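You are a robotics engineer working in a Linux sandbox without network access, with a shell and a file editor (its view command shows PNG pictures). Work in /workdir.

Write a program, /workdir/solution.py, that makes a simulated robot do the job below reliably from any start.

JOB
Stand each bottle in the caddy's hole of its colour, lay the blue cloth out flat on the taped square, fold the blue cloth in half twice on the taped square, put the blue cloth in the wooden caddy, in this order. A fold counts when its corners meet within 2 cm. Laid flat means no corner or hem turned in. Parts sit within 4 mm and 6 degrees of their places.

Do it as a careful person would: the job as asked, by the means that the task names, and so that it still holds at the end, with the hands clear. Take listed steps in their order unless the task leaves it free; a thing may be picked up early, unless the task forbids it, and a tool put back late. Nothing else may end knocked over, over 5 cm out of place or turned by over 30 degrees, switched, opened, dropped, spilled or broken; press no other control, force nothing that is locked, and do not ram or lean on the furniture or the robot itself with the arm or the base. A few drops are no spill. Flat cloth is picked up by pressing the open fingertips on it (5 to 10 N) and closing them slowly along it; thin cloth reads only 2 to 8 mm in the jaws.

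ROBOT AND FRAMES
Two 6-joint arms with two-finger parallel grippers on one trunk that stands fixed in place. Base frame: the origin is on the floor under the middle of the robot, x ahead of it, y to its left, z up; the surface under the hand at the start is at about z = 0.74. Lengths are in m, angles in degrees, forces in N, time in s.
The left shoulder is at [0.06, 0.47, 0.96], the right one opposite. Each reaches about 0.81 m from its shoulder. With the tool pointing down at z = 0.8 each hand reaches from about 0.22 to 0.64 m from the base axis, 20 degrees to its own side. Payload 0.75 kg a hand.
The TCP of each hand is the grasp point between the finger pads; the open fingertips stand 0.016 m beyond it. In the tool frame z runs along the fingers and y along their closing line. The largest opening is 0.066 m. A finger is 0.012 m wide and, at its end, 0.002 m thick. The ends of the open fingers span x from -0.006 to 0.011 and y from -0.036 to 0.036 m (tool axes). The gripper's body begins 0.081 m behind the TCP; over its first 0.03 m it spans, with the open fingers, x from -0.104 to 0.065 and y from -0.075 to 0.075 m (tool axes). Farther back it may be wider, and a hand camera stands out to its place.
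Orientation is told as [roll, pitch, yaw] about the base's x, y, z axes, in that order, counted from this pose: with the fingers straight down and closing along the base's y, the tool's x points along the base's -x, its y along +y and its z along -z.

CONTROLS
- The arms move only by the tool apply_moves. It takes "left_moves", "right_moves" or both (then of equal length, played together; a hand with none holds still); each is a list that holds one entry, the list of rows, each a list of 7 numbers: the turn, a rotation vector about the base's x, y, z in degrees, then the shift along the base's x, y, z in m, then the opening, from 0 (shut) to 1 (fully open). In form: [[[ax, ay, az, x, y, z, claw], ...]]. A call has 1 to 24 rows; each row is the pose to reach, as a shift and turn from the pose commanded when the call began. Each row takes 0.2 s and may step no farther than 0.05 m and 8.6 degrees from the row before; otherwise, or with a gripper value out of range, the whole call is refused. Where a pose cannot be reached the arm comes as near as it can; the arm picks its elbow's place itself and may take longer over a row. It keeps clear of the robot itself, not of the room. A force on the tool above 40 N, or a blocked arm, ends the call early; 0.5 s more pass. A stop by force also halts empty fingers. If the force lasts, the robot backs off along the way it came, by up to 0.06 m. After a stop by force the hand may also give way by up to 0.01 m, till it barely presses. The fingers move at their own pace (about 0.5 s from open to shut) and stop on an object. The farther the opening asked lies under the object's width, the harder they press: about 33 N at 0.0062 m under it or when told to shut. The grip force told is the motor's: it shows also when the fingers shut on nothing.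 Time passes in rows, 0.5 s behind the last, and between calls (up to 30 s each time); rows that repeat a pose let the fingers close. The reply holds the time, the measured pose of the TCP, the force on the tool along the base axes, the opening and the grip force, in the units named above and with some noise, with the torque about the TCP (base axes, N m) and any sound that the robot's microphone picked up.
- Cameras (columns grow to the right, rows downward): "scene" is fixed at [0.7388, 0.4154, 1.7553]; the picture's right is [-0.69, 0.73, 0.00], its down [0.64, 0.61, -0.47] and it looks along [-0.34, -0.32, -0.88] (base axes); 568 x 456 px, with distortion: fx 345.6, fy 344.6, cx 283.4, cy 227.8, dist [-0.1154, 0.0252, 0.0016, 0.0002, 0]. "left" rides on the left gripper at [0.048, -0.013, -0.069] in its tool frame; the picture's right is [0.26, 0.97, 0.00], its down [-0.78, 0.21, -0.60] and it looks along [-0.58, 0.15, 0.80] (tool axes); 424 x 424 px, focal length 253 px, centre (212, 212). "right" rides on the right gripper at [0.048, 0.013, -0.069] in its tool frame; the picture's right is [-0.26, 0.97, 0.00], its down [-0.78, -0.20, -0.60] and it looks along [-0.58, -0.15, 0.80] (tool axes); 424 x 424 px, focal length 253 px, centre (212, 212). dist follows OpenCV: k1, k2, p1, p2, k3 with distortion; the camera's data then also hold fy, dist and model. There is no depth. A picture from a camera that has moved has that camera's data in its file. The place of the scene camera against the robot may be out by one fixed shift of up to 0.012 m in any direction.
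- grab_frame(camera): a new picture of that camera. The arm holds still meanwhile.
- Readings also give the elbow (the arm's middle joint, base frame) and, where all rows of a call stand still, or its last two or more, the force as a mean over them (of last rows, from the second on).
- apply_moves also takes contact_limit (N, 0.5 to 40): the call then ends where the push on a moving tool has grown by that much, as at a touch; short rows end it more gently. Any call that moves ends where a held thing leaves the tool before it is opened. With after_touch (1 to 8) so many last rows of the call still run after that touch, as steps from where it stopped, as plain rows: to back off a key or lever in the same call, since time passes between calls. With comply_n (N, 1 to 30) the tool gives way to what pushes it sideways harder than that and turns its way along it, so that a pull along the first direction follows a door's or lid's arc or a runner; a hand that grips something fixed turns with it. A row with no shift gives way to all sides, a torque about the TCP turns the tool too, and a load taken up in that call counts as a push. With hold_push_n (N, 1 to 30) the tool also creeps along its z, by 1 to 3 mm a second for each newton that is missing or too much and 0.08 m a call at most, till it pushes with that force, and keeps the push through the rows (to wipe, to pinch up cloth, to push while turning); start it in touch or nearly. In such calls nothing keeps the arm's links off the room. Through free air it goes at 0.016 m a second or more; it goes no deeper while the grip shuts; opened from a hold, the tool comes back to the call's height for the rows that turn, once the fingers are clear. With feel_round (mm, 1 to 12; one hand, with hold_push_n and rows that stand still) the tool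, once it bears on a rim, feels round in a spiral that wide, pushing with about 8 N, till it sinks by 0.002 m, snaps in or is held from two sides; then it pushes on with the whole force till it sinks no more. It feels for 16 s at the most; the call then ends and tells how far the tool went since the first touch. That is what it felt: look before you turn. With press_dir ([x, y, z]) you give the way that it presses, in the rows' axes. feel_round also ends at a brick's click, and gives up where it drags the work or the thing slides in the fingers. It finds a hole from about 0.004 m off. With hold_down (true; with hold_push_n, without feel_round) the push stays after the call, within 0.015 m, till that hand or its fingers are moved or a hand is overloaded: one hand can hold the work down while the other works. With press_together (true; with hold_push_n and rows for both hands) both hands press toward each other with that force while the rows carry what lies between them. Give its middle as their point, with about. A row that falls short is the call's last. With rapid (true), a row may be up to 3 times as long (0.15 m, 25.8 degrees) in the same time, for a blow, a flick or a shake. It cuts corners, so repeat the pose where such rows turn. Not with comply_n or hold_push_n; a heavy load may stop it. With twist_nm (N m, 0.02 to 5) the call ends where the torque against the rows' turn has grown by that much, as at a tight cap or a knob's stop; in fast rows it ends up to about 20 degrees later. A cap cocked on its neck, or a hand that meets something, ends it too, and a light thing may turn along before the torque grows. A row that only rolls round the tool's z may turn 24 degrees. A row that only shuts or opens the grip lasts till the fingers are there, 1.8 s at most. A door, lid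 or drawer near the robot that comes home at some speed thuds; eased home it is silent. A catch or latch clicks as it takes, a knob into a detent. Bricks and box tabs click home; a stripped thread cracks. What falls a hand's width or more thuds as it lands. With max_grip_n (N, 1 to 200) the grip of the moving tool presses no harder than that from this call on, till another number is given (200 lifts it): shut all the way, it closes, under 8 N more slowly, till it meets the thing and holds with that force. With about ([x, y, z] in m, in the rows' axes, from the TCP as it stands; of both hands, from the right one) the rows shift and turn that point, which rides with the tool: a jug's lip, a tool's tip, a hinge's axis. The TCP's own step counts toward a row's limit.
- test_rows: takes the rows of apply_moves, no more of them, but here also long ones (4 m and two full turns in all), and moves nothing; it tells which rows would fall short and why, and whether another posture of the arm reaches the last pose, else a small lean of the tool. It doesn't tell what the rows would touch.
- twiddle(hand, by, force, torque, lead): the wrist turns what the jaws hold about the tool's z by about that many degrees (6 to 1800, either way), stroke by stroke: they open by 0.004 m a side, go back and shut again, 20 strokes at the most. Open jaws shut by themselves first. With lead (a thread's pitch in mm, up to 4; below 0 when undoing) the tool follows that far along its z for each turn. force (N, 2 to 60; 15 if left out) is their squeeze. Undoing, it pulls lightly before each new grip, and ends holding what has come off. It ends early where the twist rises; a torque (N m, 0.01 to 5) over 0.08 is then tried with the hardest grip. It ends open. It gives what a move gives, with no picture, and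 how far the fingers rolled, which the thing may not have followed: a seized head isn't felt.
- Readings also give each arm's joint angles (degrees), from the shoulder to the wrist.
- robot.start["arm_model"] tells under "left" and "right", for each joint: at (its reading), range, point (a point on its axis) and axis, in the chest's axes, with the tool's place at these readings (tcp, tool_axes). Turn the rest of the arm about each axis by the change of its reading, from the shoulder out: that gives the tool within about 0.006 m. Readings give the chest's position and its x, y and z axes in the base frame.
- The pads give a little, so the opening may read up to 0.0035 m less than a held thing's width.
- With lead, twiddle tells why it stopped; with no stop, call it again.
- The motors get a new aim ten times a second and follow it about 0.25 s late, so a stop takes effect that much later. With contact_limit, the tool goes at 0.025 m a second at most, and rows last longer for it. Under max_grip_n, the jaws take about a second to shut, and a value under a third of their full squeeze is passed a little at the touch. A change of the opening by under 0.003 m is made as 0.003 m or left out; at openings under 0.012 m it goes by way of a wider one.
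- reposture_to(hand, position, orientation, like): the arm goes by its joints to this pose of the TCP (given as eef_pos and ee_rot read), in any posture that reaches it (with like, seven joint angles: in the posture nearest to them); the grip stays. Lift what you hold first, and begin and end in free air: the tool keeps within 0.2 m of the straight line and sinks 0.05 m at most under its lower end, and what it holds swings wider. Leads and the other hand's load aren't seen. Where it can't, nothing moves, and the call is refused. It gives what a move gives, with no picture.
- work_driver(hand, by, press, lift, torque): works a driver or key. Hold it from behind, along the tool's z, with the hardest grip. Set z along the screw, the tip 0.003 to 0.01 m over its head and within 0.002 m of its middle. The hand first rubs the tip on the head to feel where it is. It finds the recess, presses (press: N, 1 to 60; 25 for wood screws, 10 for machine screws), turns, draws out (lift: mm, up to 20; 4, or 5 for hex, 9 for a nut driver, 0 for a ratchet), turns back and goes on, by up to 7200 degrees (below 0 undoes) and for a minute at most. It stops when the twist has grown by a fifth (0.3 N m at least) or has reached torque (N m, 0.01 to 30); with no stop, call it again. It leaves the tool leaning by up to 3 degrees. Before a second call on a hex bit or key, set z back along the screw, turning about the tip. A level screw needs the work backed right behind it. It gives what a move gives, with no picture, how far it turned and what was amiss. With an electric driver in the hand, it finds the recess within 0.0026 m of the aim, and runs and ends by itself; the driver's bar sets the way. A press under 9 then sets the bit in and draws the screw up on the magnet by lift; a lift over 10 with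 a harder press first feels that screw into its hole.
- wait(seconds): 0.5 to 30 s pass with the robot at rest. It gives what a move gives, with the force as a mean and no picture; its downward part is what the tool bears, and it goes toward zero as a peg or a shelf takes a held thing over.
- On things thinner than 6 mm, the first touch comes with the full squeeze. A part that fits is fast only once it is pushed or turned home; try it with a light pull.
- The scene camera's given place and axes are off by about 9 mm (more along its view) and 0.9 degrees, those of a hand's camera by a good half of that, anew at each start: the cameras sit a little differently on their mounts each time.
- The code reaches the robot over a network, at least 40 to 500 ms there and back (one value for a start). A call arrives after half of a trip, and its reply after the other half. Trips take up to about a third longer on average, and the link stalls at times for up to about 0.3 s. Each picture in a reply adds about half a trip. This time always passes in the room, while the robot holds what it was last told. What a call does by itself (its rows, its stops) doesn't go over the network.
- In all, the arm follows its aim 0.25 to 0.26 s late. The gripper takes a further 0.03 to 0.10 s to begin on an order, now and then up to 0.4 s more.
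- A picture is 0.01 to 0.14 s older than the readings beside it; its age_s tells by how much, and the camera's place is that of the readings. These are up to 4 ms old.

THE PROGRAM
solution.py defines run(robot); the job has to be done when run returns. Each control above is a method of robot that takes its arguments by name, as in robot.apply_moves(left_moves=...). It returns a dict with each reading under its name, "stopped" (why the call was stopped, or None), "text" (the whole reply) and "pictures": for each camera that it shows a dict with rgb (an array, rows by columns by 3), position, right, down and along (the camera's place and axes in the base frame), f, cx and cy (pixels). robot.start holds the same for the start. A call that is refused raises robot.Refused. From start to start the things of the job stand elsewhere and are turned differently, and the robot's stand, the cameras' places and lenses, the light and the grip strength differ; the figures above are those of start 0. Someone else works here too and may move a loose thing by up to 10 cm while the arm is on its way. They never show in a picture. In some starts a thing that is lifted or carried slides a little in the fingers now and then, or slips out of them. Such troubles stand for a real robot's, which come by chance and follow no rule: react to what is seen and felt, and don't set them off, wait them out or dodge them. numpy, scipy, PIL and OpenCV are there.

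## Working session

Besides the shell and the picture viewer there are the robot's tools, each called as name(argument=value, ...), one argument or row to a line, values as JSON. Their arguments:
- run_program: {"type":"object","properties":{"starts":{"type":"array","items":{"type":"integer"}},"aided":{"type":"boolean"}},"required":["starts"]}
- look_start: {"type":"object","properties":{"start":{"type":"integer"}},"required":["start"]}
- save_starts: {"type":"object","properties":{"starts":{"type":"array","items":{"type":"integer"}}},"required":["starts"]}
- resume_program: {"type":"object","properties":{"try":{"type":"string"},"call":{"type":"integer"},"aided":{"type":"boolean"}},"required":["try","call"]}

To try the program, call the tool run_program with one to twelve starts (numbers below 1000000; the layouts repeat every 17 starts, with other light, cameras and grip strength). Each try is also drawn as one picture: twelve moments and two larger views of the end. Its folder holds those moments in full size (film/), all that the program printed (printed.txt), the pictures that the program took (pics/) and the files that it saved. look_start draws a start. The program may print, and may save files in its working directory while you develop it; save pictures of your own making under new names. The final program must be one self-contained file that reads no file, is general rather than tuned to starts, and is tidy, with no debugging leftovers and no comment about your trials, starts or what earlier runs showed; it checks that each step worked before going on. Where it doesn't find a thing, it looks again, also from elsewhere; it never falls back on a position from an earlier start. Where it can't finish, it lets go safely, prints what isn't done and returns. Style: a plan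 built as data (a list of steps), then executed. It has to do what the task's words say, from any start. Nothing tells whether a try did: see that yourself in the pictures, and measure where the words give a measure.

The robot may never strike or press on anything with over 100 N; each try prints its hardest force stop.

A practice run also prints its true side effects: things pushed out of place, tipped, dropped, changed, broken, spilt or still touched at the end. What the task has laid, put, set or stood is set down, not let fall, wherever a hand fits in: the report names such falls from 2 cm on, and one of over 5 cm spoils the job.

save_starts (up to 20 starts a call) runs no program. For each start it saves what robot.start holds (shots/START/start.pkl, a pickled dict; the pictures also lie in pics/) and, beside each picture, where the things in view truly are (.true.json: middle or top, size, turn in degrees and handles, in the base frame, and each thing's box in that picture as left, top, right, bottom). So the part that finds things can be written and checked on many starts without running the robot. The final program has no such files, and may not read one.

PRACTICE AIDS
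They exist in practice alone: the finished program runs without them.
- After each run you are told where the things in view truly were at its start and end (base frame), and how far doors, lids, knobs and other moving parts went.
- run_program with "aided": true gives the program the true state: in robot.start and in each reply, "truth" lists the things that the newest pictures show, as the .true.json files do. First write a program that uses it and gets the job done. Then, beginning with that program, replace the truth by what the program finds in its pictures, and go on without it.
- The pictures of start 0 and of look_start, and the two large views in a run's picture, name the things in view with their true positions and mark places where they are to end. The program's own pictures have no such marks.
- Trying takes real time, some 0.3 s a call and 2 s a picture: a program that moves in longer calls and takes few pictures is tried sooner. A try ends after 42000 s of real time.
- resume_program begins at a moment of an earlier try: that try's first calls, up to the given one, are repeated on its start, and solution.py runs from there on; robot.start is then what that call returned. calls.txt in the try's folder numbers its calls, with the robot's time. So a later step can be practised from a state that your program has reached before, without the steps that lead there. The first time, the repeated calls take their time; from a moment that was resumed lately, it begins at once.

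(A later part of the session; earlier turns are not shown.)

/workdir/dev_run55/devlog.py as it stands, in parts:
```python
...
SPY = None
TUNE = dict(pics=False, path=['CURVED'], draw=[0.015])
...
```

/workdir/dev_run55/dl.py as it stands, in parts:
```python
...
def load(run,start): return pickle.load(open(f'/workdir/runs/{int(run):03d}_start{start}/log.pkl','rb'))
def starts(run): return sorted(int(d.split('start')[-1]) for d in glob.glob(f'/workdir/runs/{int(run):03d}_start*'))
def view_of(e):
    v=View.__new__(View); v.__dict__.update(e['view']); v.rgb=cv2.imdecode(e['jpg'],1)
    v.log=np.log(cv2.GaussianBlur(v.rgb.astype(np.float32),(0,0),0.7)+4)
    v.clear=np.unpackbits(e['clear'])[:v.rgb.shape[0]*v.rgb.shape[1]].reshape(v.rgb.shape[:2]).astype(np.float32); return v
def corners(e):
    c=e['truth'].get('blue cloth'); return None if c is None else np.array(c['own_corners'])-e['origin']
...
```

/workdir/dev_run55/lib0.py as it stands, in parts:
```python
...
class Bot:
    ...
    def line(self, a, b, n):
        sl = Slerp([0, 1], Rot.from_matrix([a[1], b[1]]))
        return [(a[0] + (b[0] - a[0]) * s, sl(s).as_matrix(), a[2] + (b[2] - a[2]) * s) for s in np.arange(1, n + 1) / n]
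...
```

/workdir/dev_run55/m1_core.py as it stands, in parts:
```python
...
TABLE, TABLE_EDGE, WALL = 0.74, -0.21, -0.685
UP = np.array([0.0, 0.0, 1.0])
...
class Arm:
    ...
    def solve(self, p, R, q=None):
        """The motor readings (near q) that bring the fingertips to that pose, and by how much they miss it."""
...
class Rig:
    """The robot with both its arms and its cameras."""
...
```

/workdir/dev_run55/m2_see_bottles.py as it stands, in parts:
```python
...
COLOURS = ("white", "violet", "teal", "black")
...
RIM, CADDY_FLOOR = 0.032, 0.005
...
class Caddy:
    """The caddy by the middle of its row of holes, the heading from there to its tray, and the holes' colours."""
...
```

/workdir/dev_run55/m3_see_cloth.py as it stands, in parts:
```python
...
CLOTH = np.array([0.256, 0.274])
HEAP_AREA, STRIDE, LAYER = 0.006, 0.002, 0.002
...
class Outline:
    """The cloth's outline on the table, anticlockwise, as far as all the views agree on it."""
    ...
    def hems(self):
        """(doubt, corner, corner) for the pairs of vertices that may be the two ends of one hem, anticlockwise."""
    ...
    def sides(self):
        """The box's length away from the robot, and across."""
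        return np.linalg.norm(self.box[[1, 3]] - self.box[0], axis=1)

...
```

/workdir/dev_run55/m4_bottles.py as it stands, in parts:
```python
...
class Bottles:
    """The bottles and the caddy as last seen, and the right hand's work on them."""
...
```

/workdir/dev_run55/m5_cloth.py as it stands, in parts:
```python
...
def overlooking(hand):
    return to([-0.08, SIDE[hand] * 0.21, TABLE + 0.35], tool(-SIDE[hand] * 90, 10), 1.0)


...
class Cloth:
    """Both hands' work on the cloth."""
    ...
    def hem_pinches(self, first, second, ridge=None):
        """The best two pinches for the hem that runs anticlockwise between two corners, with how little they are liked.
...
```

```bash
cd /workdir/dev; sed -n 1,726p m1_core.py | grep -n "^class \|^def \|    def " | sed 's/:.*def /: /' | tr '\n' ';' | cut -c1-3500; echo; sed -n '/^class Rig/,/def look/p' m1_core.py; sed -n '/def reaches/,/def yaw_of/p' m1_core.py; sed -n '/^def hand_shape/,/^class /p' m1_core.py
```

```text
44:class Trouble(Exception):;48:class Stopped(Trouble):;54: unit(v):;59: dist(a, b):;63: at(xy, height=0.0):;69: heading(v):;73: along(degrees):;77: wrap(degrees, period=360.0):;81: exp_rot(vector):;85: log_rot(matrix):;89: turn_between(a, b):;93: tool(yaw=0.0, lean=0.0, roll=0.0):;98: swing_from(a, b):;104: swing_and_yaw(R):;110: hand_shape(p, R, opening=JAW):;122:class View:;125: __init__(self, picture):;137: grey(self):;145: project(self, points):;157: rays(self, pixels):;163: hit(self, pixels, height=0.0):;168: sample(self, image, points):;173: read_pixels(image, pixels):;180: edge_offsets(profiles, offsets):;189: fit_line(points):;196: crossing(a, b):;201: find_fingertips(view, side, expected):;228: tape_likeness(view):;234: band_score(middle, one_side, other_side):;242: square_sides(step):;252: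 search_square(view):;271: tape_edges(view, features, reach):;291: register(view, shift_doubt, turn_doubt, centre=(0.0, 0.0)):;300: misfit(x, rows, scale):;323:class Calibration:;332: __init__(self):;337: stand(self):;342: state(self):;345: take(self, misfit, weight):;360:class Arm:;363: __init__(self, name, start, calibration):;386: errors(self):;390: shoulder(self):;394: forward(self, q):;406: inverse(self, p, R, q):;419: true_tcp(self, q):;424: pose(self, q=None):;429: solve(self, p, R, q=None):;440: overreach(self, p, R):;443: eased(self, p, R):;447: excess(angle):;454: facing(self, p):;457: yaw_of(self, p, R):;461: reaches(self, p, R):;469: read(self, reply):;477: resume(self):;483: order(self, p, R, push):;491: learn_offset(self):;497: camera(self):;501: tips_in_picture(self, view, points=TIP_CORNERS):;506: between(a, b, shares, turn=None):;514: to(p=None, R=None, claw=None, press=0.0):;519: leg(step=0.042, rows=1, **goals):;524: resting(hand):;528:class Rig:;531: __init__(self, robot):;537: route(self, legs):;554: commands(self, paths):;566: move(self, *legs, free=True, **options):;570: follow(self, paths, free, **options):;595: come_anew(self, **goals):;603: settle(self, hands, tolerance=0.002, upright=0.003):;613: press(self, forces):;625: rest(self):;631: is_resting(self):;634: look(self, camera):;653: find_square(self, camera):;664: get_bearings(self):;679: has_bearings(self):;682: calibrate_mount(self, arm, view):;693: calibrate_arm(self, arm, view):;705: misfit():;716: clear_of_fingers(arm, view):;

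class Rig:
    """The robot with both its arms and its cameras."""

    def __init__(self, robot):
        self.robot = robot
        self.calibration = Calibration()
        self.arms = {hand: Arm(hand, robot.start, self.calibration) for hand in HANDS}
        self.square_found, self.moves, self.time = False, 0, 0.0

    def route(self, legs):
        hands = [hand for hand in HANDS if any(hand in goals for goals, _, _ in legs)]
        now = {h: (*self.arms[h].aim, self.arms[h].claw, self.arms[h].push) for h in hands}
        paths = {h: [] for h in hands}
        for goals, step, rows in legs:
            ends = {h: tuple(old if new is None else new for old, new in zip(now[h], goals.get(h, now[h])))
                    for h in hands}
            turns = {h: self.arms[h].yaw_of(*ends[h][:2]) - self.arms[h].yaw_of(*now[h][:2]) for h in hands}
            for h in hands:
                angle = max(abs(turns[h]), turn_between(ends[h][1], now[h][1]))
                rows = max(rows, dist(ends[h][0], now[h][0]) / step, angle / 7.4)
            rows = int(np.ceil(rows))
            for h in hands:
                paths[h] += between(now[h], ends[h], np.arange(1, rows + 1) / rows, turns[h])
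            now = ends
        return paths

    def commands(self, paths):
        """Rows {hand: (p, R, claw, 0)} of commanded poses, none farther apart than a row may step."""
        rows = [{h: (*self.arms[h].told, self.arms[h].claw, 0) for h in paths}]
        for waypoints in zip(*paths.values()):
            last = rows[-1]
            row = {h: (*self.arms[h].order(p, R, push), claw, 0) for h, (p, R, claw, push) in zip(paths, waypoints)}
            parts = max(max(dist(row[h][0], last[h][0]) / 0.0495, turn_between(row[h][1], last[h][1]) / 8.55) for h in row)
            parts = max(1, int(np.ceil(parts)))
            pieces = {h: between(last[h], row[h], np.arange(1, parts + 1) / parts) for h in row}
            rows += [{h: pieces[h][k] for h in row} for k in range(parts)]
        return rows[1:]

    def move(self, *legs, free=True, **options):
        """Plays the legs. free: the hands end in free air."""
        self.follow(self.route(legs), free, **options)

    def follow(self, paths, free, **options):
        rows = self.commands(paths)
        self.moves += 1
        for first in range(0, len(rows), 24):
            part = rows[first:first + 24]
            moves = {}
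            for hand in paths:
                p0, R0 = self.arms[hand].told
                moves[hand + "_moves"] = [[[*np.degrees(log_rot(R @ R0.T)).tolist(), *(p - p0).tolist(),
                                            float(np.clip(claw, 0, 1))] for p, R, claw, _ in (row[hand] for row in part)]]
            reply = self.robot.apply_moves(**moves, **options)
            self.time = reply["t"]
            for arm in self.arms.values():
                arm.read(reply)
            for hand in paths:
                p, R, self.arms[hand].claw, _ = part[-1][hand]
                self.arms[hand].told = (p, R)
            if reply["stopped"] or "out of reach" in reply["text"]:
                for hand in paths:
                    self.arms[hand].resume()
                raise Stopped(reply["stopped"] or "a pose is out of reach")
        for hand in paths:
            if free and not self.arms[hand].push.any():
                self.arms[hand].learn_offset()

    def come_anew(self, **goals):
        """Comes down on the goals from a little above, so that the joints' friction acts as it did before."""
        aside = {}
        for hand, (p, R, _, _) in goals.items():
            arm = self.arms[hand]
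            aside[hand] = to(*arm.pose(arm.solve(p + 0.009 * UP, arm.eased(p, R), arm.wanted)[0] + SLACK))
        self.move(leg(rows=2, **aside), leg(rows=2, **goals))

    def settle(self, hands, tolerance=0.002, upright=0.003):
        """Works off what the hands still miss their aim by."""
        for _ in range(3):
            misses = {h: self.arms[h].pose()[0] - self.arms[h].aim[0] for h in hands}
            say("      settle", {h: np.round(m * 1000, 1).tolist() for h, m in misses.items()})  #dev
            off = [h for h, miss in misses.items() if np.hypot(*miss[:2]) > tolerance or abs(miss[2]) > upright]
            if not off:
                return
            self.come_anew(**{h: to(*self.arms[h].aim) for h in off})

    def press(self, forces):
        """Presses the fingertips down from just over the table; gives for each hand the push to ask for."""
        asked = dict(forces)
        for _ in range(4):
            self.move(leg(rows=2, **{h: to(press=asked[h]) for h in forces}), leg(**{h: to(press=asked[h]) for h in forces}))
            lacking = {h: force + FRICTION_FORCE - self.arms[h].force[2] for h, force in forces.items()}
            say("press", asked, {h: (self.arms[h].force.tolist(), round(self.arms[h].pose()[0][2] - TABLE, 4)) for h in forces})  #dev
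            if all(-5 < lack < 2 for lack in lacking.values()):
                break
            asked = {h: float(np.clip(asked[h] + 0.8 * lacking[h], 1, force + 11)) for h, force in forces.items()}
        return asked

    def rest(self):
        """Lifts both hands and takes them aside."""
        if self.square_found:
            self.move(leg(**{h: to(at(arm.aim[0], max(0.2, arm.aim[0][2] - TABLE))) for h, arm in self.arms.items()}),
                      leg(**{hand: resting(hand) for hand in HANDS}))

    def is_resting(self):
        return all(dist(arm.pose()[0], resting(hand)[0]) < 0.05 for hand, arm in self.arms.items())

    def look(self, camera):
    def reaches(self, p, R):
        """Whether the pose is reached clear of the joints' ends and of the stretched postures."""
        if self.overreach(p, R) > -0.004:
            return False
        q, miss = self.solve(p, R)
        margin = np.array([5, 4, 4, 5, 4, 10])
        return miss < 0.001 and q[4] > 12 and (q > self.limits[0] + margin).all() and (q < self.limits[1] - margin).all()

    def read(self, reply):
        turn = Rotation.from_euler("xyz", reply[self.name + "_ee_rot"], degrees=True).as_matrix()
        rounded = np.array(reply[self.name + "_joint angles"])[JOINTS]
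        q, miss = self.inverse(np.array(reply[self.name + "_eef_pos"]), turn @ POINTING_DOWN, rounded)
        self.q = q if np.abs(q - rounded).max() < 1.0 else rounded
        self.opening, self.grip = reply[self.name + "_opening"], reply[self.name + "_grip_force"]
        self.force = np.array(reply[self.name + "_force"])

    def resume(self):
        """Takes the present posture as the one that was asked for."""
        self.wanted, self.drag, self.push = self.q.copy(), np.zeros(6), np.zeros(3)
        self.told = self.forward(self.q + SAG)[:2]
        self.aim = self.pose()

    def order(self, p, R, push):
        """The TCP pose to command for a fingertip pose, allowing for sag, friction and a push."""
        q = self.solve(p, self.eased(p, R), self.wanted)[0]
        self.drag = np.clip(self.drag + (q - self.wanted) / 0.08, -1, 1)
        self.wanted, self.aim, self.push = q, (p, R), push
        give = self.forward(q)[2][:3].T @ push / STIFFNESS
        return self.forward(np.clip(q + SAG + FRICTION * self.drag + give, *(self.limits + [[0.5], [-0.5]])))[:2]

    def learn_offset(self):
        """In free air, what the arm is off by shows where its command truly lies."""
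        found = self.wanted + 0.9 * (self.q - self.wanted)
        (p, R), (p_wanted, R_wanted) = self.forward(found)[:2], self.forward(self.wanted)[:2]
        self.told, self.wanted = (self.told[0] + p - p_wanted, R @ R_wanted.T @ self.told[1]), found

    def camera(self):
        p, R = self.true_tcp(self.q)
        return p + R @ (self.mount[0] + self.errors[9:12]), R @ exp_rot(self.errors[12:]) @ self.mount[1]

    def tips_in_picture(self, view, points=TIP_CORNERS):
        local = (points * [1, self.side, 1] - self.mount[0] - self.errors[9:12]) @ exp_rot(self.errors[12:]) @ self.mount[1]
        return local[:, :2] / local[:, 2:] * view.focal + view.centre


def between(a, b, shares, turn=None):
    """Waypoints (p, R, claw, push) on the straight way from a to b; the hand turns the short way or by turn."""
    (swing, yaw), (last_swing, last_yaw) = swing_and_yaw(a[1]), swing_and_yaw(b[1])
    turn = wrap(last_yaw - yaw) if turn is None else turn
    return [(a[0] + (b[0] - a[0]) * s, exp_rot(swing + (last_swing - swing) * s) @ tool(yaw + turn * s),
             a[2] + (b[2] - a[2]) * s, a[3] + (b[3] - a[3]) * s) for s in shares]


def to(p=None, R=None, claw=None, press=0.0):
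    """A goal for one hand; what is left out stays as it is. press: its push on the table, in N."""
    return None if p is None else np.asarray(p, float), R, claw, -press * UP


def leg(step=0.042, rows=1, **goals):
    """A straight stretch for the named hands, in at least that many rows of at most that step."""
    return goals, step, rows


def resting(hand):
    return to([-0.12, SIDE[hand] * 0.42, TABLE + 0.32], tool(-SIDE[hand] * 45), 1.0)


class Rig:
    """The robot with both its arms and its cameras."""

    def __init__(self, robot):
        self.robot = robot
        self.calibration = Calibration()
        self.arms = {hand: Arm(hand, robot.start, self.calibration) for hand in HANDS}
        self.square_found, self.moves, self.time = False, 0, 0.0

    def route(self, legs):
        hands = [hand for hand in HANDS if any(hand in goals for goals, _, _ in legs)]
        now = {h: (*self.arms[h].aim, self.arms[h].claw, self.arms[h].push) for h in hands}
        paths = {h: [] for h in hands}
        for goals, step, rows in legs:
            ends = {h: tuple(old if new is None else new for old, new in zip(now[h], goals.get(h, now[h])))
                    for h in hands}
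            turns = {h: self.arms[h].yaw_of(*ends[h][:2]) - self.arms[h].yaw_of(*now[h][:2]) for h in hands}
            for h in hands:
                angle = max(abs(turns[h]), turn_between(ends[h][1], now[h][1]))
                rows = max(rows, dist(ends[h][0], now[h][0]) / step, angle / 7.4)
            rows = int(np.ceil(rows))
            for h in hands:
                paths[h] += between(now[h], ends[h], np.arange(1, rows + 1) / rows, turns[h])
            now = ends
        return paths

    def commands(self, paths):
        """Rows {hand: (p, R, claw, 0)} of commanded poses, none farther apart than a row may step."""
        rows = [{h: (*self.arms[h].told, self.arms[h].claw, 0) for h in paths}]
        for waypoints in zip(*paths.values()):
            last = rows[-1]
            row = {h: (*self.arms[h].order(p, R, push), claw, 0) for h, (p, R, claw, push) in zip(paths, waypoints)}
            parts = max(max(dist(row[h][0], last[h][0]) / 0.0495, turn_between(row[h][1], last[h][1]) / 8.55) for h in row)
            parts = max(1, int(np.ceil(parts)))
            pieces = {h: between(last[h], row[h], np.arange(1, parts + 1) / parts) for h in row}
            rows += [{h: pieces[h][k] for h in row} for k in range(parts)]
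        return rows[1:]

    def move(self, *legs, free=True, **options):
        """Plays the legs. free: the hands end in free air."""
        self.follow(self.route(legs), free, **options)

    def follow(self, paths, free, **options):
        rows = self.commands(paths)
        self.moves += 1
        for first in range(0, len(rows), 24):
            part = rows[first:first + 24]
            moves = {}
            for hand in paths:
                p0, R0 = self.arms[hand].told
                moves[hand + "_moves"] = [[[*np.degrees(log_rot(R @ R0.T)).tolist(), *(p - p0).tolist(),
                                            float(np.clip(claw, 0, 1))] for p, R, claw, _ in (row[hand] for row in part)]]
            reply = self.robot.apply_moves(**moves, **options)
            self.time = reply["t"]
            for arm in self.arms.values():
                arm.read(reply)
            for hand in paths:
                p, R, self.arms[hand].claw, _ = part[-1][hand]
                self.arms[hand].told = (p, R)
            if reply["stopped"] or "out of reach" in reply["text"]:
                for hand in paths:
                    self.arms[hand].resume()
                raise Stopped(reply["stopped"] or "a pose is out of reach")
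        for hand in paths:
            if free and not self.arms[hand].push.any():
                self.arms[hand].learn_offset()

    def come_anew(self, **goals):
        """Comes down on the goals from a little above, so that the joints' friction acts as it did before."""
        aside = {}
        for hand, (p, R, _, _) in goals.items():
            arm = self.arms[hand]
            aside[hand] = to(*arm.pose(arm.solve(p + 0.009 * UP, arm.eased(p, R), arm.wanted)[0] + SLACK))
        self.move(leg(rows=2, **aside), leg(rows=2, **goals))

    def settle(self, hands, tolerance=0.002, upright=0.003):
        """Works off what the hands still miss their aim by."""
        for _ in range(3):
            misses = {h: self.arms[h].pose()[0] - self.arms[h].aim[0] for h in hands}
            say("      settle", {h: np.round(m * 1000, 1).tolist() for h, m in misses.items()})  #dev
            off = [h for h, miss in misses.items() if np.hypot(*miss[:2]) > tolerance or abs(miss[2]) > upright]
            if not off:
                return
            self.come_anew(**{h: to(*self.arms[h].aim) for h in off})

    def press(self, forces):
        """Presses the fingertips down from just over the table; gives for each hand the push to ask for."""
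        asked = dict(forces)
        for _ in range(4):
            self.move(leg(rows=2, **{h: to(press=asked[h]) for h in forces}), leg(**{h: to(press=asked[h]) for h in forces}))
            lacking = {h: force + FRICTION_FORCE - self.arms[h].force[2] for h, force in forces.items()}
            say("press", asked, {h: (self.arms[h].force.tolist(), round(self.arms[h].pose()[0][2] - TABLE, 4)) for h in forces})  #dev
            if all(-5 < lack < 2 for lack in lacking.values()):
                break
            asked = {h: float(np.clip(asked[h] + 0.8 * lacking[h], 1, force + 11)) for h, force in forces.items()}
        return asked

    def rest(self):
        """Lifts both hands and takes them aside."""
        if self.square_found:
            self.move(leg(**{h: to(at(arm.aim[0], max(0.2, arm.aim[0][2] - TABLE))) for h, arm in self.arms.items()}),
                      leg(**{hand: resting(hand) for hand in HANDS}))

    def is_resting(self):
        return all(dist(arm.pose()[0], resting(hand)[0]) < 0.05 for hand, arm in self.arms.items())

    def look(self, camera):
        """A new picture, its camera's pose corrected as well as is known."""
        view = View(self.robot.grab_frame(camera=camera)["pictures"][camera])
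        if camera == "scene":
            origin, axes = self.calibration.stand()
            view.p, view.R = origin + axes @ view.p, axes @ view.R
            if self.square_found:
                register(view, 0.03, 0.04)
            return view
        arm = self.arms[camera]
        if not arm.mount_known and arm.opening > JAW - 0.001:
            self.calibrate_mount(arm, view)
        view.clear = self.clear_of_fingers(arm, view)
        view.p, view.R = arm.camera()
        if self.square_found:
            arm.calibrations += self.calibrate_arm(arm, view)
        view.tool = arm.pose()  #dev
        return view

    def find_square(self, camera):
        """Looks for the taped square, from whose middle all positions are told from then on."""
        found = search_square(self.look(camera))
        if found:
            centre, yaw = found
            self.calibration.rough_stand = np.array([-centre @ along(yaw), -centre @ along(yaw + 90), -np.radians(yaw)])
            self.square_found = True
            for arm in self.arms.values():
                arm.aim = arm.pose(arm.wanted)
        return self.square_found

    def get_bearings(self):
        """Finds the taped square and calibrates both arms on it."""
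        for hand in HANDS:
            self.look(hand)
        if not self.square_found and not any(self.find_square(camera) for camera in ("scene", *HANDS)):
            self.move(leg(**{hand: to([0.3, SIDE[hand] * 0.25, TABLE + 0.35], tool(-SIDE[hand] * 70), 1.0) for hand in HANDS}))
            raise Trouble("the taped square is not to be seen")
        for place, height, yaw, lean in (((-0.08, 0.21), 0.35, -90, 10), ((0.0, 0.2), 0.24, -90, 0), ((-0.12, 0.16), 0.25, -20, 0)):
            self.move(leg(**{h: to(at(np.array(place) * [1, SIDE[h]], height), tool(SIDE[h] * yaw, lean), 1.0) for h in HANDS}),
                      leg(left=to(), right=to()))
            for hand in HANDS:
                self.look(hand)
        say("calibrated", [(a.calibrations, a.mount_known) for a in self.arms.values()], self.calibration.stand()[0])  #dev
        self.move(leg(left=resting("left")))

    def has_bearings(self):
        return all(arm.calibrations > 0 for arm in self.arms.values())

    def calibrate_mount(self, arm, view):
        """The open fingertips in the picture tell how the camera sits on the hand."""
        tips = find_fingertips(view, arm.side, arm.tips_in_picture(view))
        if tips is None:
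            return
        fit, before = self.calibration, self.calibration.state()
        fit.take(lambda: (arm.tips_in_picture(view) - tips).ravel(), np.eye(8))
        arm.mount_known = np.abs(arm.tips_in_picture(view) - tips).max() < 2.5
        if not arm.mount_known:
            fit.errors, fit.evidence, fit.information = before

    def calibrate_arm(self, arm, view):
        """The tape in the picture tells where the hand truly is; gives whether it showed well enough."""
        doubt = np.diag(np.linalg.inv(self.calibration.information))[arm.share]
        if doubt[3:5].sum() < np.radians(1.5) ** 2:
            information = register(view, 0.004, 0.012)
        else:
            centre, _ = search_square(view) or ((0.0, 0.0), 0)
            information = register(view, 0.02, 0.08, centre)
        if information is None:
            return False
        scatter = np.diag(np.repeat([0.0007, 0.002], 3) ** 2)

        def misfit():
            p, R = arm.camera()
            return np.r_[p - view.p, log_rot(R @ view.R.T)]

        self.calibration.take(misfit, information @ np.linalg.inv(np.eye(6) + scatter @ information))
        trust = np.linalg.inv(scatter)
        change = np.linalg.solve(information + trust, trust @ misfit())
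        view.p, view.R = view.p + change[:3], exp_rot(change[3:]) @ view.R
        return True

    @staticmethod
    def clear_of_fingers(arm, view):
        """One where the hand's own fingers do not hide the view."""
        clear = np.ones(view.rgb.shape[:2], np.float32)
        for sign in (-1, 1):
            inner = arm.opening / 2 - 0.001
            section = [(0.011, 0.003, 0.017), (-0.003, 0.003, 0.017), (0.021, 0.022, -0.024), (-0.016, 0.02, -0.06)]
            points = np.array([[x, sign * (inner + y), z] for x, thick, z in section for y in (0, thick)]
                              + [[0.024, sign * (inner + 0.05), -0.03], [-0.016, sign * (inner + 0.05), -0.06]])
            hull = cv2.convexHull(np.round(arm.tips_in_picture(view, points)).astype(np.int32))
            cv2.fillConvexPoly(clear, hull, 0)
        return clear
def hand_shape(p, R, opening=JAW):
    """Points on the fingers, the camera, the body and the wrist of a hand."""
    fingers = [(x * (0.0085 + 0.15 * h), y * (opening / 2 + thick), h) for h in np.arange(0, 0.09, 0.02)
               for x in (-1, 1) for y in (-1, 1) for thick in (0, 0.003 + 0.5 * h)]
    camera = product((0.03, 0.05, 0.07), (-0.03, 0, 0.03), (0.068,))
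    body = product(np.linspace(-0.108, 0.061, 7), np.linspace(-0.075, 0.075, 7), (0.097, 0.127))
    wrist = product((-0.05, 0, 0.05), (-0.05, 0, 0.05), (0.16, 0.19, 0.22, 0.25))
    return p + (np.array([*fingers, *camera, *body, *wrist]) * [1, 1, -1]) @ R.T


# ---------------------------------------------------------------- cameras

class View:
```

```bash
cd /workdir/dev; cat > off.py <<'E'
from dl import *
import types
START=0; SPY=None; TUNE=dict(pics=False)
def offline(run,s,e):
    st=pickle.load(open(f'/workdir/runs/{int(run):03d}_start{s}/calls.pkl','rb'))['start']
    rig=Rig(types.SimpleNamespace(start=st)); c=rig.calibration; c.errors,c.evidence,c.information,c.rough_stand=e['cal']; rig.square_found=True
    for h,a in rig.arms.items():
        p,R=overlooking(h)[:2]; a.q=a.wanted=a.solve(p,R)[0]; a.aim=(p,R)
    b=Bottles(rig); b.caddy=Caddy(np.array([-0.0675,-0.35]),0.0,["black","teal","violet","white"]); b.stood=set(COLOURS)
    return Cloth(rig,b)
E
cat > t122.py <<'E'
from off import *
import re
out=[]
for run in sys.argv[1].split(','):
  for s in starts(run):
    if s==90: continue
    L=load(run,s); prev=None; width=None; todo={}
    for l in open(f'/workdir/runs/{int(run):03d}_start{s}/out.txt'):
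        m=re.match(r'\[(\d+) t=([\d.]+)\] +(.*)',l)
        if not m: continue
        if m[3].startswith(('OPEN UP','SPREAD','FETCH','FOLD','STOW','UNCURL')): prev=m[3].split()[0]; width=None
        if m[3].startswith('stretch'): width=float(m[3].split()[2])
        if m[3].startswith('SURVEY') and prev=='OPEN' and width: todo[int(m[1])]=width; prev=None
    cl=None
    for a,b in zip(L,L[1:]):
        if b['n'] in todo and b['tag']=='surveyr':
            o=Outline([view_of(a),view_of(b)]); T=corners(b); hs=[]
            if not o.found: continue
            for d,f,g in o.hems():
                da,dc=np.linalg.norm(T[:,:2]-f.place,axis=1),np.linalg.norm(T[:,:2]-g.place,axis=1)
                hs.append((d,f.place,g.place,any(da[i]<0.03 and dc[j]<0.03 and (i-j)%2 for i in range(4) for j in range(4))))
            out.append(dict(run=run,s=s,n=b['n'],w=todo[b['n']],area=o.area/CLOTH.prod(),pts=o.points,hems=hs,T=T,cal=b['cal']))
pickle.dump(out,open('/workdir/tmp/opens.pkl','wb')); print(len(out))
for r in sorted(out,key=lambda r:r['w'])[::3]: print(r['s'],r['n'],r['w'],round(r['area'],2),(r['pts'].min(0)*1000).round(),(r['pts'].max(0)*1000).round(),sum(h[3] for h in r['hems']))
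E
python3 t122.py 41,51,55; grep -n "def facing" -B12 -A6 m1_core.py | sed -n 1,30p
```

```text
167
114 644 0.22 0.97 [-132. -155.] [127. 122.] 4
116 170 0.236 0.84 [-129. -171.] [137. 125.] 2
97 641 0.248 0.58 [-214. -129.] [80. 79.] 0
106 460 0.251 0.49 [   6. -143.] [143. 135.] 1
107 317 0.253 0.32 [ -42. -125.] [141. 143.] 0
119 707 0.256 0.39 [  -4. -131.] [136. 132.] 0
105 429 0.26 0.85 [-115. -183.] [157. 121.] 2
116 562 0.269 0.41 [   8. -105.] [160. 155.] 0
119 169 0.272 0.98 [-137. -152.] [119. 124.] 4
96 520 0.275 0.5 [   3. -167.] [160. 130.] 1
89 371 0.28 0.54 [ -31. -192.] [157.  59.] 1
121 423 0.281 0.59 [ -47. -150.] [152. 157.] 2
116 597 0.284 0.65 [ -95. -127.] [157. 154.] 1
98 348 0.287 0.62 [ -59. -164.] [139. 159.] 3
95 417 0.289 0.6 [ -70. -170.] [143. 165.] 2
93 313 0.29 0.37 [  12. -151.] [150. 136.] 0
130 168 0.291 0.61 [ -32. -109.] [173. 168.] 1
109 559 0.297 0.59 [ -18. -164.] [156. 142.] 1
106 176 0.302 0.65 [ -73. -113.] [134. 205.] 2
123 643 0.302 0.26 [ 64. -20.] [166. 241.] 0
120 496 0.305 0.61 [ -67. -152.] [148. 178.] 1
115 345 0.31 0.49 [   0. -207.] [206.  84.] 1
91 591 0.313 0.49 [  -6. -228.] [183.  35.] 1
114 448 0.316 0.45 [-33. -13.] [172. 227.] 1
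108 226 0.321 0.45 [ -47. -115.] [157. 182.] 2
96 408 0.325 0.75 [ -75. -177.] [182. 152.] 2
101 718 0.329 0.51 [ -24. -110.] [146. 217.] 1
102 597 0.334 0.36 [  49. -148.] [191. 187.] 0
107 181 0.336 0.64 [-65. -76.] [191. 197.] 1
104 371 0.337 0.53 [-46. -72.] [187. 202.] 1
102 633 0.343 0.61 [ -18. -165.] [172. 200.] 0
95 224 0.346 0.61 [ -57. -182.] [170. 186.] 2
110 228 0.346 0.64 [ -46. -228.] [201. 100.] 3
89 173 0.353 0.41 [ -17. -209.] [150. 113.] 0
100 203 0.353 0.58 [ -68. -227.] [205.  -1.] 0
105 159 0.356 0.68 [ -66. -227.] [189. 122.] 2
113 635 0.357 0.49 [ -19. -227.] [205.  68.] 1
95 177 0.358 0.44 [ -17. -227.] [153. 111.] 1
95 593 0.359 0.62 [ -69. -118.] [182. 216.] 2
110 267 0.359 0.46 [ -38. -132.] [165. 214.] 3
98 183 0.36 0.57 [ -65. -228.] [183.   9.] 0
103 351 0.36 0.49 [ -37. -155.] [147. 197.] 2
108 546 0.36 0.71 [-64. -47.] [212. 284.] 2
104 252 0.361 0.52 [-26.  51.] [209. 320.] 0
113 675 0.361 0.64 [-64. -81.] [183. 234.] 3
123 218 0.361 0.44 [ -31. -179.] [147. 182.] 2
100 468 0.362 0.63 [ -64. -201.] [173. 140.] 2
97 229 0.363 0.49 [ -22. -169.] [183. 194.] 2
106 584 0.363 0.41 [ -34. -125.] [141. 233.] 1
123 182 0.363 0.62 [ -77. -215.] [160. 136.] 2
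96 480 0.364 0.48 [  -9. -225.] [157. 130.] 0
124 487 0.364 0.69 [ -64. -156.] [184. 197.] 2
110 190 0.365 0.47 [ -25. -159.] [152. 194.] 1
114 409 0.366 0.43 [ -28. -227.] [151. 112.] 0
94 442 0.367 0.46 [ -20. -190.] [148. 168.] 2
130 646 0.367 0.48 [ -25. -178.] [157. 168.] 3
442-
443-    def eased(self, p, R):
444-        """The axes R, tilted outward just as far as the arm's length needs."""
445-        across = np.r_[along(self.facing(p) - 90), 0]
446-
447-        def excess(angle):
448-            return self.overreach(p, exp_rot(across * angle) @ R)
449-
450-        if excess(0.0) <= 0:
451-            return R
452-        return exp_rot(across * (brentq(excess, 0.0, 1.0, xtol=1e-4) if excess(1.0) < 0 else 1.0)) @ R
453-
454:    def facing(self, p):
455-        return heading(np.asarray(p)[:2] - self.shoulder[:2])
456-
457-    def yaw_of(self, p, R):
458-        """The hand's heading, counted so that it never passes the wrist's end."""
459-        return self.facing(p) + wrap(swing_and_yaw(R)[1] - self.facing(p))
460-
```

```bash
cd /workdir/dev; cat > t123.py <<'E'
import re,glob,sys,ast,numpy as np
R=[]
for run in sys.argv[1].split(','):
  for f in sorted(glob.glob(f'/workdir/runs/{int(run):03d}_start*/out.txt')):
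    s=f.split('start')[1].split('/')[0]; prev=None
    if s=='90': continue
    for l in open(f):
        m=re.match(r'\[(\d+) t=([\d.]+)\] +(.*)',l)
        if not m: continue
        b=m[3]
        if b.startswith(('OPEN UP','SPREAD','FETCH','FOLD','STOW','UNCURL')): prev=b.split()[0]; w=None; S=None
        if prev!='OPEN': continue
        if b.startswith('stretch'): w=[float(x) for x in b.split()[1:3]]; F=ast.literal_eval(re.search(r'\[\[.*?\]\]',b)[0])
        if b.startswith('set') and w: S=np.array(ast.literal_eval(re.search(r'\[\[.*?\]\]',b)[0]))
        if b.startswith('SURVEY') and w and S is not None:
            T=np.array(ast.literal_eval(re.search(r'\[\[.*?\]\]',b)[0])); R.append((w[1],s,m[1],w[0],F[0][1],F[1][1],S.tolist(),(T-S).tolist())); prev=None
R.sort()
for r in R[::6]: print(*[str(x).replace(' ','') for x in r])
E
python3 t123.py 41,51,55
```

```text
0.22 114 644 0.232 -18.1 19.3 [[94,-116,77],[102,110,29],[-132,119,10],[-122,-155,8]] [[32,-36,-74],[9,7,-28],[1,0,0],[1,0,0]]
0.248 97 641 0.248 -2.6 -6.6 [[-17,36,5],[-218,-3,-40],[-49,15,3],[77,-76,26]] [[1,-1,-2],[1,0,1],[0,0,-1],[4,-12,-15]]
0.253 93 186 0.265 -19.8 20.7 [[85,139,1],[79,-114,1],[0,-171,3],[-50,97,4]] [[2,4,0],[0,2,0],[0,1,0],[-4,0,0]]
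0.26 105 429 0.274 -19.3 19.9 [[-50,-187,1],[66,-77,4],[96,125,30],[-118,56,11]] [[-4,-2,0],[-5,-5,-2],[49,-4,-29],[1,0,0]]
0.272 97 195 0.283 -17.3 17.5 [[-37,-22,1],[89,-130,45],[2,64,2],[62,141,2]] [[0,1,0],[-13,22,-32],[-6,13,-1],[-2,0,0]]
0.28 106 336 0.29 -14.0 14.6 [[107,-138,33],[36,88,3],[36,198,6],[-35,-58,7]] [[37,-4,-32],[-2,-1,-1],[1,1,-5],[-1,-4,0]]
0.284 116 597 0.293 -15.9 16.4 [[70,132,1],[73,76,1],[102,-136,35],[-99,9,1]] [[-1,6,0],[-2,-2,0],[34,6,-34],[1,0,0]]
0.289 113 165 0.302 -16.9 16.6 [[-18,-90,2],[94,-143,46],[27,76,2],[1,163,1]] [[-11,-5,0],[19,-16,-39],[-2,-6,0],[17,-6,1]]
0.291 130 168 0.304 -16.7 18.0 [[-36,-79,2],[105,-141,34],[20,81,2],[-5,169,2]] [[4,0,-1],[11,46,-33],[-12,14,0],[-6,3,1]]
0.302 106 176 0.315 -18.2 19.3 [[45,72,2],[102,-145,53],[-82,-48,7],[22,201,1]] [[-24,21,1],[0,30,-52],[7,-4,0],[-13,9,0]]
0.305 120 496 0.316 -16.6 16.7 [[17,-98,6],[94,146,48],[-48,76,1],[8,-182,1]] [[10,32,-2],[-20,36,-35],[-20,11,0],[43,27,0]]
0.313 91 591 0.323 -18.2 17.9 [[1,-67,6],[88,152,29],[-14,70,1],[61,-178,9]] [[-10,-72,-5],[22,-123,-28],[36,-38,0],[0,-53,3]]
0.321 108 226 0.33 -12.1 11.2 [[146,167,11],[35,37,6],[102,-159,37],[-51,27,1]] [[-1,2,-10],[-2,23,3],[44,38,-25],[1,14,0]]
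0.329 101 718 0.34 -16.5 15.5 [[65,196,1],[26,35,25],[98,-157,43],[-7,-18,1]] [[-12,26,0],[-6,19,-1],[-4,43,-36],[6,16,0]]
0.336 94 509 0.346 -12.3 15.9 [[19,21,1],[111,162,31],[-9,-20,1],[122,-162,45]] [[-1,-1,0],[21,-22,-30],[-10,-23,0],[22,-17,-44]]
0.343 102 633 0.354 -16.5 15.6 [[125,189,23],[0,-6,1],[115,-163,45],[43,37,4]] [[-10,17,-22],[5,-4,0],[32,-8,-44],[1,-1,0]]
0.346 95 224 0.358 -16.9 17.1 [[52,-199,14],[31,-42,1],[111,165,48],[-49,-7,11]] [[49,14,-8],[0,10,0],[-16,25,-43],[-12,12,0]]
0.353 96 234 0.365 -17.2 15.7 [[70,32,8],[99,-170,55],[-73,-18,1],[113,172,17]] [[5,31,-5],[41,67,-54],[-10,39,0],[-10,15,-16]]
0.357 113 635 0.363 -11.8 13.6 [[103,175,36],[-20,-36,1],[71,-170,19],[54,-21,1]] [[79,-105,-35],[-2,-49,0],[28,-15,11],[2,-63,0]]
0.359 113 599 0.36 -9.9 10.6 [[86,178,41],[-6,-10,1],[111,-180,48],[59,21,2]] [[64,9,-40],[0,-4,0],[-28,15,-43],[-1,-4,1]]
0.36 103 351 0.362 -8.1 7.9 [[109,-181,35],[-44,9,1],[109,180,46],[14,-15,8]] [[28,10,-11],[0,4,0],[15,24,-45],[-1,8,1]]
0.36 94 166 0.368 -11.3 10.2 [[-2,34,1],[110,-178,40],[-53,-11,1],[121,175,20]] [[-5,53,0],[27,184,-39],[4,44,0],[0,46,-14]]
0.361 113 675 0.366 -12.1 12.1 [[-50,29,11],[103,-176,30],[48,-12,5],[114,180,44]] [[-17,74,-3],[-13,92,-29],[13,28,-3],[20,44,-31]]
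0.362 123 489 0.362 -12.0 11.8 [[26,-7,3],[96,-180,45],[-55,-11,1],[115,179,45]] [[0,-2,-2],[22,-3,-39],[-2,-1,0],[4,-14,-32]]
0.363 108 265 0.368 -10.9 10.9 [[50,-12,3],[103,-183,37],[-48,-15,1],[111,177,27]] [[-3,-6,-2],[9,-12,-33],[-13,-6,0],[24,-47,-26]]
0.364 124 487 0.364 -8.3 9.3 [[-64,-15,1],[112,182,40],[47,-2,3],[101,-183,53]] [[-4,15,0],[2,18,-31],[1,8,-2],[27,24,-41]]
0.365 110 190 0.367 -9.0 9.2 [[107,-185,31],[-27,10,7],[107,179,37],[-12,-24,5]] [[-19,25,-23],[-2,0,0],[25,21,-26],[0,0,0]]
0.367 105 648 0.37 -9.4 10.4 [[44,-17,2],[105,181,29],[-60,14,1],[103,-182,51]] [[12,38,-1],[0,60,-28],[-1,44,0],[48,75,-40]]
```

```bash
cd /workdir/dev; cat > t124.py <<'E'
from off import *
D=[r for r in pickle.load(open('/workdir/tmp/opens.pkl','rb')) if r['w']>0.28 and r['area']>0.42 and any(h[3] for h in r['hems'])]
print(len(D)); cl={}
res={dx:0 for dx in (0,-0.03,-0.05,-0.07,-0.09)}
for r in D:
    k=(r['run'],r['s'])
    if k not in cl: cl[k]=offline(*k,r)
    c=cl[k]; line=[]
    for dx in res:
        ok=any(c.hem_pinches(h[1]+[dx,0],h[2]+[dx,0]) for h in sorted(r['hems'],key=lambda h:h[0])[:6] if h[3]); res[dx]+=ok; line.append(int(ok))
    if not line[3]: print(r['s'],r['n'],line,[((h[1]*1000).round().astype(int).tolist(),(h[2]*1000).round().astype(int).tolist()) for h in r['hems'] if h[3]][:2])
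print(res)
E
time python3 t124.py
```

```text
104Traceback (most recent call last):
  File "/workdir/dev/t124.py", line 7, in <module>
    if k not in cl: cl[k]=offline(*k,r)
                          ~~~~~~~^^^^^^
  File "/workdir/dev/off.py", line 10, in offline
    return Cloth(rig,b)
  File "m5_cloth.py", line 143, in __init__
    self.chance = np.random.default_rng(START)  #dev
                                        ^^^^^
NameError: name 'START' is not defined

real	0m0.749s
user	0m0.825s
sys	0m0.103s
```

```bash
cd /workdir/dev; sed -i 's/^START=0; SPY=None.*/import dl; dl.START=0; dl.SPY=None; dl.TUNE=dict(pics=False)/' off.py; time python3 t124.py
```

```text
104
91 220 [0, 0, 0, 0, 0] [([174, 53], [-61, -46]), ([142, 60], [-61, -46])]
91 258 [0, 0, 0, 0, 1] [([-33, 14], [165, -119])]
95 177 [0, 0, 0, 0, 0] [([-20, -26], [80, -227])]
96 234 [0, 0, 0, 0, 0] [([-82, 21], [140, -103])]
99 337 [1, 0, 0, 0, 0] [([113, 145], [-81, 63]), ([-81, 63], [29, -185])]
99 583 [0, 0, 0, 0, 1] [([101, 115], [-40, -27])]
102 524 [0, 0, 0, 0, 0] [([127, 21], [-65, -113])]
107 181 [0, 0, 0, 0, 0] [([-66, 17], [167, -64])]
107 367 [1, 1, 0, 0, 0] [([-57, 69], [-19, -175])]
110 228 [0, 0, 0, 0, 1] [([175, 101], [-48, -54]), ([-48, -54], [129, -228])]
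113 635 [0, 0, 0, 0, 0] [([180, 71], [-19, -81])]
115 345 [0, 0, 0, 0, 0] [([105, 87], [-3, -81])]
116 282 [1, 1, 1, 0, 0] [([112, 155], [-81, 57]), ([-81, 57], [21, -173])]
117 343 [1, 1, 0, 0, 0] [([122, 63], [-22, -92]), ([40, 27], [65, -222])]
118 219 [0, 0, 0, 0, 0] [([167, 23], [-71, -76])]
122 539 [0, 0, 0, 0, 0] [([158, 90], [-56, -22])]
{0: 68, -0.03: 80, -0.05: 82, -0.07: 88, -0.09: 86}
real	0m24.386s
user	0m24.135s
sys	0m0.324s
```

```bash
cd /workdir/dev; python3 - <<'E'
import re,glob,ast,numpy as np
R=[]
for run in (41,51,55):
  for f in sorted(glob.glob(f'/workdir/runs/{run:03d}_start*/out.txt')):
    if 'start90' in f: continue
    area=0
    for l in open(f):
        if 'SURVEY' in l: area=float(re.search(r'area ([\d.]+)',l)[1])
        if 'CORNERS' in l and area>0.9: R+=[ast.literal_eval(x) for x in re.findall(r'\([^)]*\)',l)]
R=np.array(R); print(len(R))
for a,b in ((0,3),(4,6),(7,9),(10,12),(13,15),(16,18),(19,22),(23,60)):
    r=R[(R[:,3]>=a)&(R[:,3]<=b)]; print(a,b,len(r),np.percentile(r[:,0],[5,25,50,75,95]) if len(r) else '', 'back',np.percentile(r[:,2],[5,50,95]) if len(r) else '')
E
python3 t107.py 55 | cut -c1-200 | tail -45
```

```text
604
0 3 338 [ 2.    3.    5.    7.   12.15] back [-4.   0.   8.3]
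4 6 67 [2.  3.  4.  6.  9.7] back [-3.7  1.   8.1]
7 9 89 [ 2.   5.   7.   8.  15.2] back [-2.6  1.  13.8]
10 12 57 [ 3.8  8.   9.  11.  14. ] back [-1.2  4.  15. ]
13 15 23 [ 4.1  9.  11.  12.5 13. ] back [ 0.1  5.  16.9]
16 18 18 [ 4.85  6.25 12.   14.75 17.15] back [ 0.55  6.   13.45]
19 22 6 [11.5  13.25 16.   19.5  20.  ] back [ 6.5  15.   16.75]
23 60 6 [16.5 18.5 21.  23.5 28.5] back [12.25 15.5  21.  ]
119 387 0.62 s-1 mid[2, -9] 2.0/30 2.4/33 => 0.97 [[257,275],3,[7,5,12,7]] z [1, 1, 1, 7]
119 547 0.97 s-1 mid[-9, -2] 2.2/36 2.0/35 => 0.97 [[257,277],5,[15,11,13,11]] z [11, 5, 1, 11]
119 620 0.48 s-1 mid[-11, 0] !ht the cloth => 0.47 [[128,276],-23,[9,17,5,10]] z [14, 4, 17, 5]
119 636 0.47 s-1 mid[-11, 0] 2.9/41 2.0/34 => 0.57 [[217,272],-2,[77,9,12,87]] z [3, 5, 1, 4]
119 661 0.57 s-1 mid[2, 6] !where it was => 0.57 [[217,272],-2,[77,10,13,87]] z [3, 5, 1, 4]
119 667 0.57 s-1 mid[2, 6] !where it was => 0.57 [[217,272],-2,[76,10,13,87]] z [3, 5, 1, 4]
120 182 0.52 s-1 mid[6, -12] !ht the cloth => 0.51 [[186,365],5,[120,15,1,125]] z [8, 1, 3, 21]
120 197 0.51 s-1 mid[5, 7] 1.8/36 2.1/24 => 0.94 [[260,273],2,[5,20,4,7]] z [1, 13, 7, 3]
120 221 0.94 s-1 mid[-13, -1] 2.1/29 1.6/31 => 0.94 [[252,279],-9,[15,5,20,6]] z [1, 1, 11, 1]
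120 357 0.57 s-1 mid[3, 6] 2.1/27 2.1/23 => 0.96 [[257,273],0,[6,12,8,12]] z [3, 12, 13, 16]
120 496 0.61 s-1 mid[-1, -4] 2.3/36 10.4/25 => 0.76 [[246,266],-7,[7,22,3,56]] z [2, 3, 8, 1]
120 521 0.76 s-1 mid[-8, 1] 11.2/38 1.8/34 => 0.9 [[257,273],-17,[4,6,71,7]] z [1, 1, 8, 1]
120 549 0.9 s-1 mid[-1, -10] 2.3/25 1.3/28 => 0.97 [[276,254],-5,[9,7,13,4]] z [8, 1, 9, 7]
121 244 0.96 s-1 mid[-10, -4] 1.9/35 1.9/40 => 0.96 [[256,277],-5,[20,11,14,8]] z [8, 1, 1, 1]
121 423 0.59 s-1 mid[0, -2] 2.6/30 2.2/32 => 0.97 [[256,276],0,[5,15,8,4]] z [1, 10, 7, 7]
122 194 0.53 s-1 mid[2, 13] 2.3/29 2.3/37 => 0.91 [[257,274],-2,[5,3,46,4]] z [1, 9, 8, 3]
122 215 0.91 s-1 mid[-11, 1] 2.9/39 2.3/29 => 0.87 [[255,273],0,[3,52,7,47]] z [4, 2, 15, 28]
122 238 0.87 s-1 mid[-9, -2] 2.5/38 2.3/36 => 0.86 [[255,273],-7,[6,3,68,9]] z [1, 4, 30, 1]
122 261 0.86 s-1 mid[-10, 4] 1.9/32 2.1/31 => 0.79 [[223,272],1,[5,3,4,49]] z [5, 3, 27, 29]
123 218 0.44 s-1 mid[4, 10] !ht the cloth => 0.44 [[176,354],-6,[125,10,13,109]] z [2, 1, 1, 4]
123 235 0.44 s-1 mid[3, 10] 1.8/47 2.4/23 => 0.97 [[277,255],-1,[5,11,6,10]] z [6, 1, 1, 1]
123 281 0.48 s-1 mid[-11, 0] !ht the cloth => 0.48 [[136,256],-26,[5,7,4,8]] z [8, 4, 1, 2]
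123 296 0.48 s-1 mid[-11, 0] !ht the cloth => 0.48 [[138,257],-24,[4,6,3,5]] z [7, 5, 1, 3]
123 310 0.48 s-1 mid[-12, 1] 11.5/26 1.8/42 => 0.96 [[278,255],-5,[6,8,23,6]] z [4, 1, 23, 1]
123 375 0.47 s-1 mid[-11, 0] !ht the cloth => 0.48 [[136,258],-20,[7,16,7,5]] z [6, 4, 3, 1]
123 391 0.48 s-1 mid[-12, 1] !ht the cloth => 0.49 [[137,259],-19,[5,17,7,4]] z [8, 3, 1, 3]
123 407 0.49 s-1 mid[-13, 1] 1.8/37 2.4/14 => 0.49 [[186,248],32,[39,44,4,12]] z [31, 17, 3, 3]
123 489 0.61 s-1 mid[3, -10] 1.8/27 2.4/19 => 0.97 [[274,254],7,[7,12,6,6]] z [4, 20, 3, 1]
123 546 0.47 s-1 mid[-11, 0] !ht the cloth => 0.47 [[138,256],-24,[13,12,3,8]] z [1, 10, 1, 2]
123 565 0.47 s-1 mid[-12, 0] !ht the cloth => 0.47 [[138,256],-23,[10,14,3,8]] z [1, 9, 1, 1]
123 583 0.47 s-1 mid[-13, 0] 1.8/32 2.4/36 => 0.57 [[219,247],9,[82,11,7,64]] z [1, 25, 1, 8]
124 196 0.53 s-1 mid[1, 9] 2.0/30 1.6/24 => 0.96 [[276,255],-13,[7,4,16,6]] z [9, 7, 1, 4]
124 260 0.49 s-1 mid[4, 10] 2.3/26 2.3/16 => 0.82 [[256,253],-6,[4,26,4,8]] z [2, 16, 25, 11]
124 287 0.82 s-1 mid[-12, 3] 1.6/35 2.0/36 => 0.96 [[280,252],-4,[15,4,10,6]] z [9, 1, 1, 1]
124 333 0.46 s-1 mid[-11, 0] !ht the cloth => 0.45 [[134,251],-18,[7,16,12,8]] z [11, 1, 2, 1]
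124 352 0.45 s-1 mid[-12, 1] 2.3/40 2.7/30 => 0.83 [[242,252],-1,[3,4,14,11]] z [2, 11, 15, 2]
124 375 0.83 s-1 mid[-13, 0] 2.0/23 2.0/40 => 0.98 [[276,257],-7,[7,5,9,6]] z [6, 1, 11, 1]
124 487 0.69 s-1 mid[2, 10] 7.4/25 2.0/28 => 0.82 [[225,273],3,[6,22,3,6]] z [1, 4, 14, 4]
124 510 0.82 s-1 mid[-11, -2] 2.0/26 2.3/29 => 0.97 [[256,275],6,[8,10,5,4]] z [1, 13, 1, 6]
124 557 0.49 s-1 mid[-11, 0] 2.0/27 2.0/47 => 0.98 [[256,276],-2,[6,7,7,5]] z [1, 1, 8, 2]
130 168 0.61 s-1 mid[-2, 4] 2.3/28 2.0/20 => 0.96 [[274,257],-3,[11,2,14,6]] z [1, 4, 1, 1]
130 194 0.96 s-1 mid[-16, 3] !ht the cloth => 0.94 [[275,254],-9,[29,4,10,13]] z [1, 4, 1, 1]
130 212 0.94 s-1 mid[-17, 2] 2.3/27 12.5/20 => 0.98 [[277,255],2,[2,14,12,8]] z [1, 15, 1, 4]
130 393 0.61 s-1 mid[-2, -5] 1.7/35 1.7/38 => 0.97 [[275,254],1,[6,9,5,4]] z [1, 11, 1, 7]
130 684 0.54 s-1 mid[3, -6] 2.6/36 1.7/28 => 0.95 [[255,274],-2,[5,14,10,13]] z [7, 3, 16, 1]
```

```bash
cd /workdir/dev; for r in 33 35 41 51; do python3 t86.py $r | tr '\n' ' ' | sed -E 's/ +/ /g' | grep -oE "F1\[[0-9]+\] \([0-9]+\) (S|O)[^F]{0,40}|F2\[[0-9]+\] ! [0-9]+ (S|O)[^F]{0,40}"; done; grep -B8 "out of reach" ../runs/055_start117/out.txt | cut -c1-220 | head -14
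```

```text
[604 t=1051.0]   hem 1.6 [ 0.098 -0.117] [0.079 0.148] (0.3, [16, 24])
[604 t=1051.0]   hem 2.7 [-0.145 -0.129] [ 0.098 -0.117] None
[604 t=1051.0]   hem 4.1 [0.079 0.148] [-0.169  0.123] None
[604 t=1051.0]   hem 4.3 [-0.169  0.123] [-0.145 -0.129] (0.3, [16, 24])
[604 t=1051.0] SPREAD 35 bite 0.028 sense -1 force 7.0 [array([-0.166,  0.088]), array([-0.149, -0.094])]
[606 t=1054.5]    edge shift left [0.003]
[607 t=1054.5]    edge shift right [0.007]
[608 t=1057.0]       settle {'left': [-0.4, -1.3, 1.2], 'right': [-1.2, 0.5, -1.9]}
[610 t=1059.0]     ["left hand out of reach, approached as far as the arm can: row 2 (row 2: the arm would meet the robot's body; short by 0.004 m and 1.0 degrees)"]
[610 t=1059.0] MISHAP lay the cloth flat on the square a pose is out of reach
```

```bash
cd /workdir/dev; cat > t125.py <<'E'
from dl import *
R=[]
for run in sys.argv[1].split(','):
  for s in starts(run):
    L=load(run,s); flat=CLOTH
    for a,b in zip(L,L[1:]):
        if b['tag']=='surveyr':
            T=corners(b)
            if T is not None and b['truth']['blue cloth'].get('lies_open',0)>0.96: fl=(a,b)
        if b['tag']=='end':
            T=corners(b)
            if T[:,1].max()>-0.2: continue
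            flat=Outline([view_of(x) for x in fl]).sides
            o=Outline([view_of(a),view_of(b)],(0.043,-0.35),0.2,CADDY_FLOOR+LAYER)
            if not o.found: continue
            ex=np.sort(o.sides)-np.sort(flat/2)
            R.append((round(cdist(T,T).max()*1000),run,s,b['n'],(ex*1000).round(1).tolist(),round(o.area/o.sides.prod(),3),(o.gaps*1000).round().astype(int).tolist(),((T[:,2]-TABLE)*1000).round().astype(int).tolist()))
for r in sorted(R): print(*r)
E
python3 t125.py 41,51,55
```

```text
Traceback (most recent call last):
  File "/workdir/dev/t125.py", line 13, in <module>
    flat=Outline([view_of(x) for x in fl]).sides
                                      ^^
NameError: name 'fl' is not defined
```

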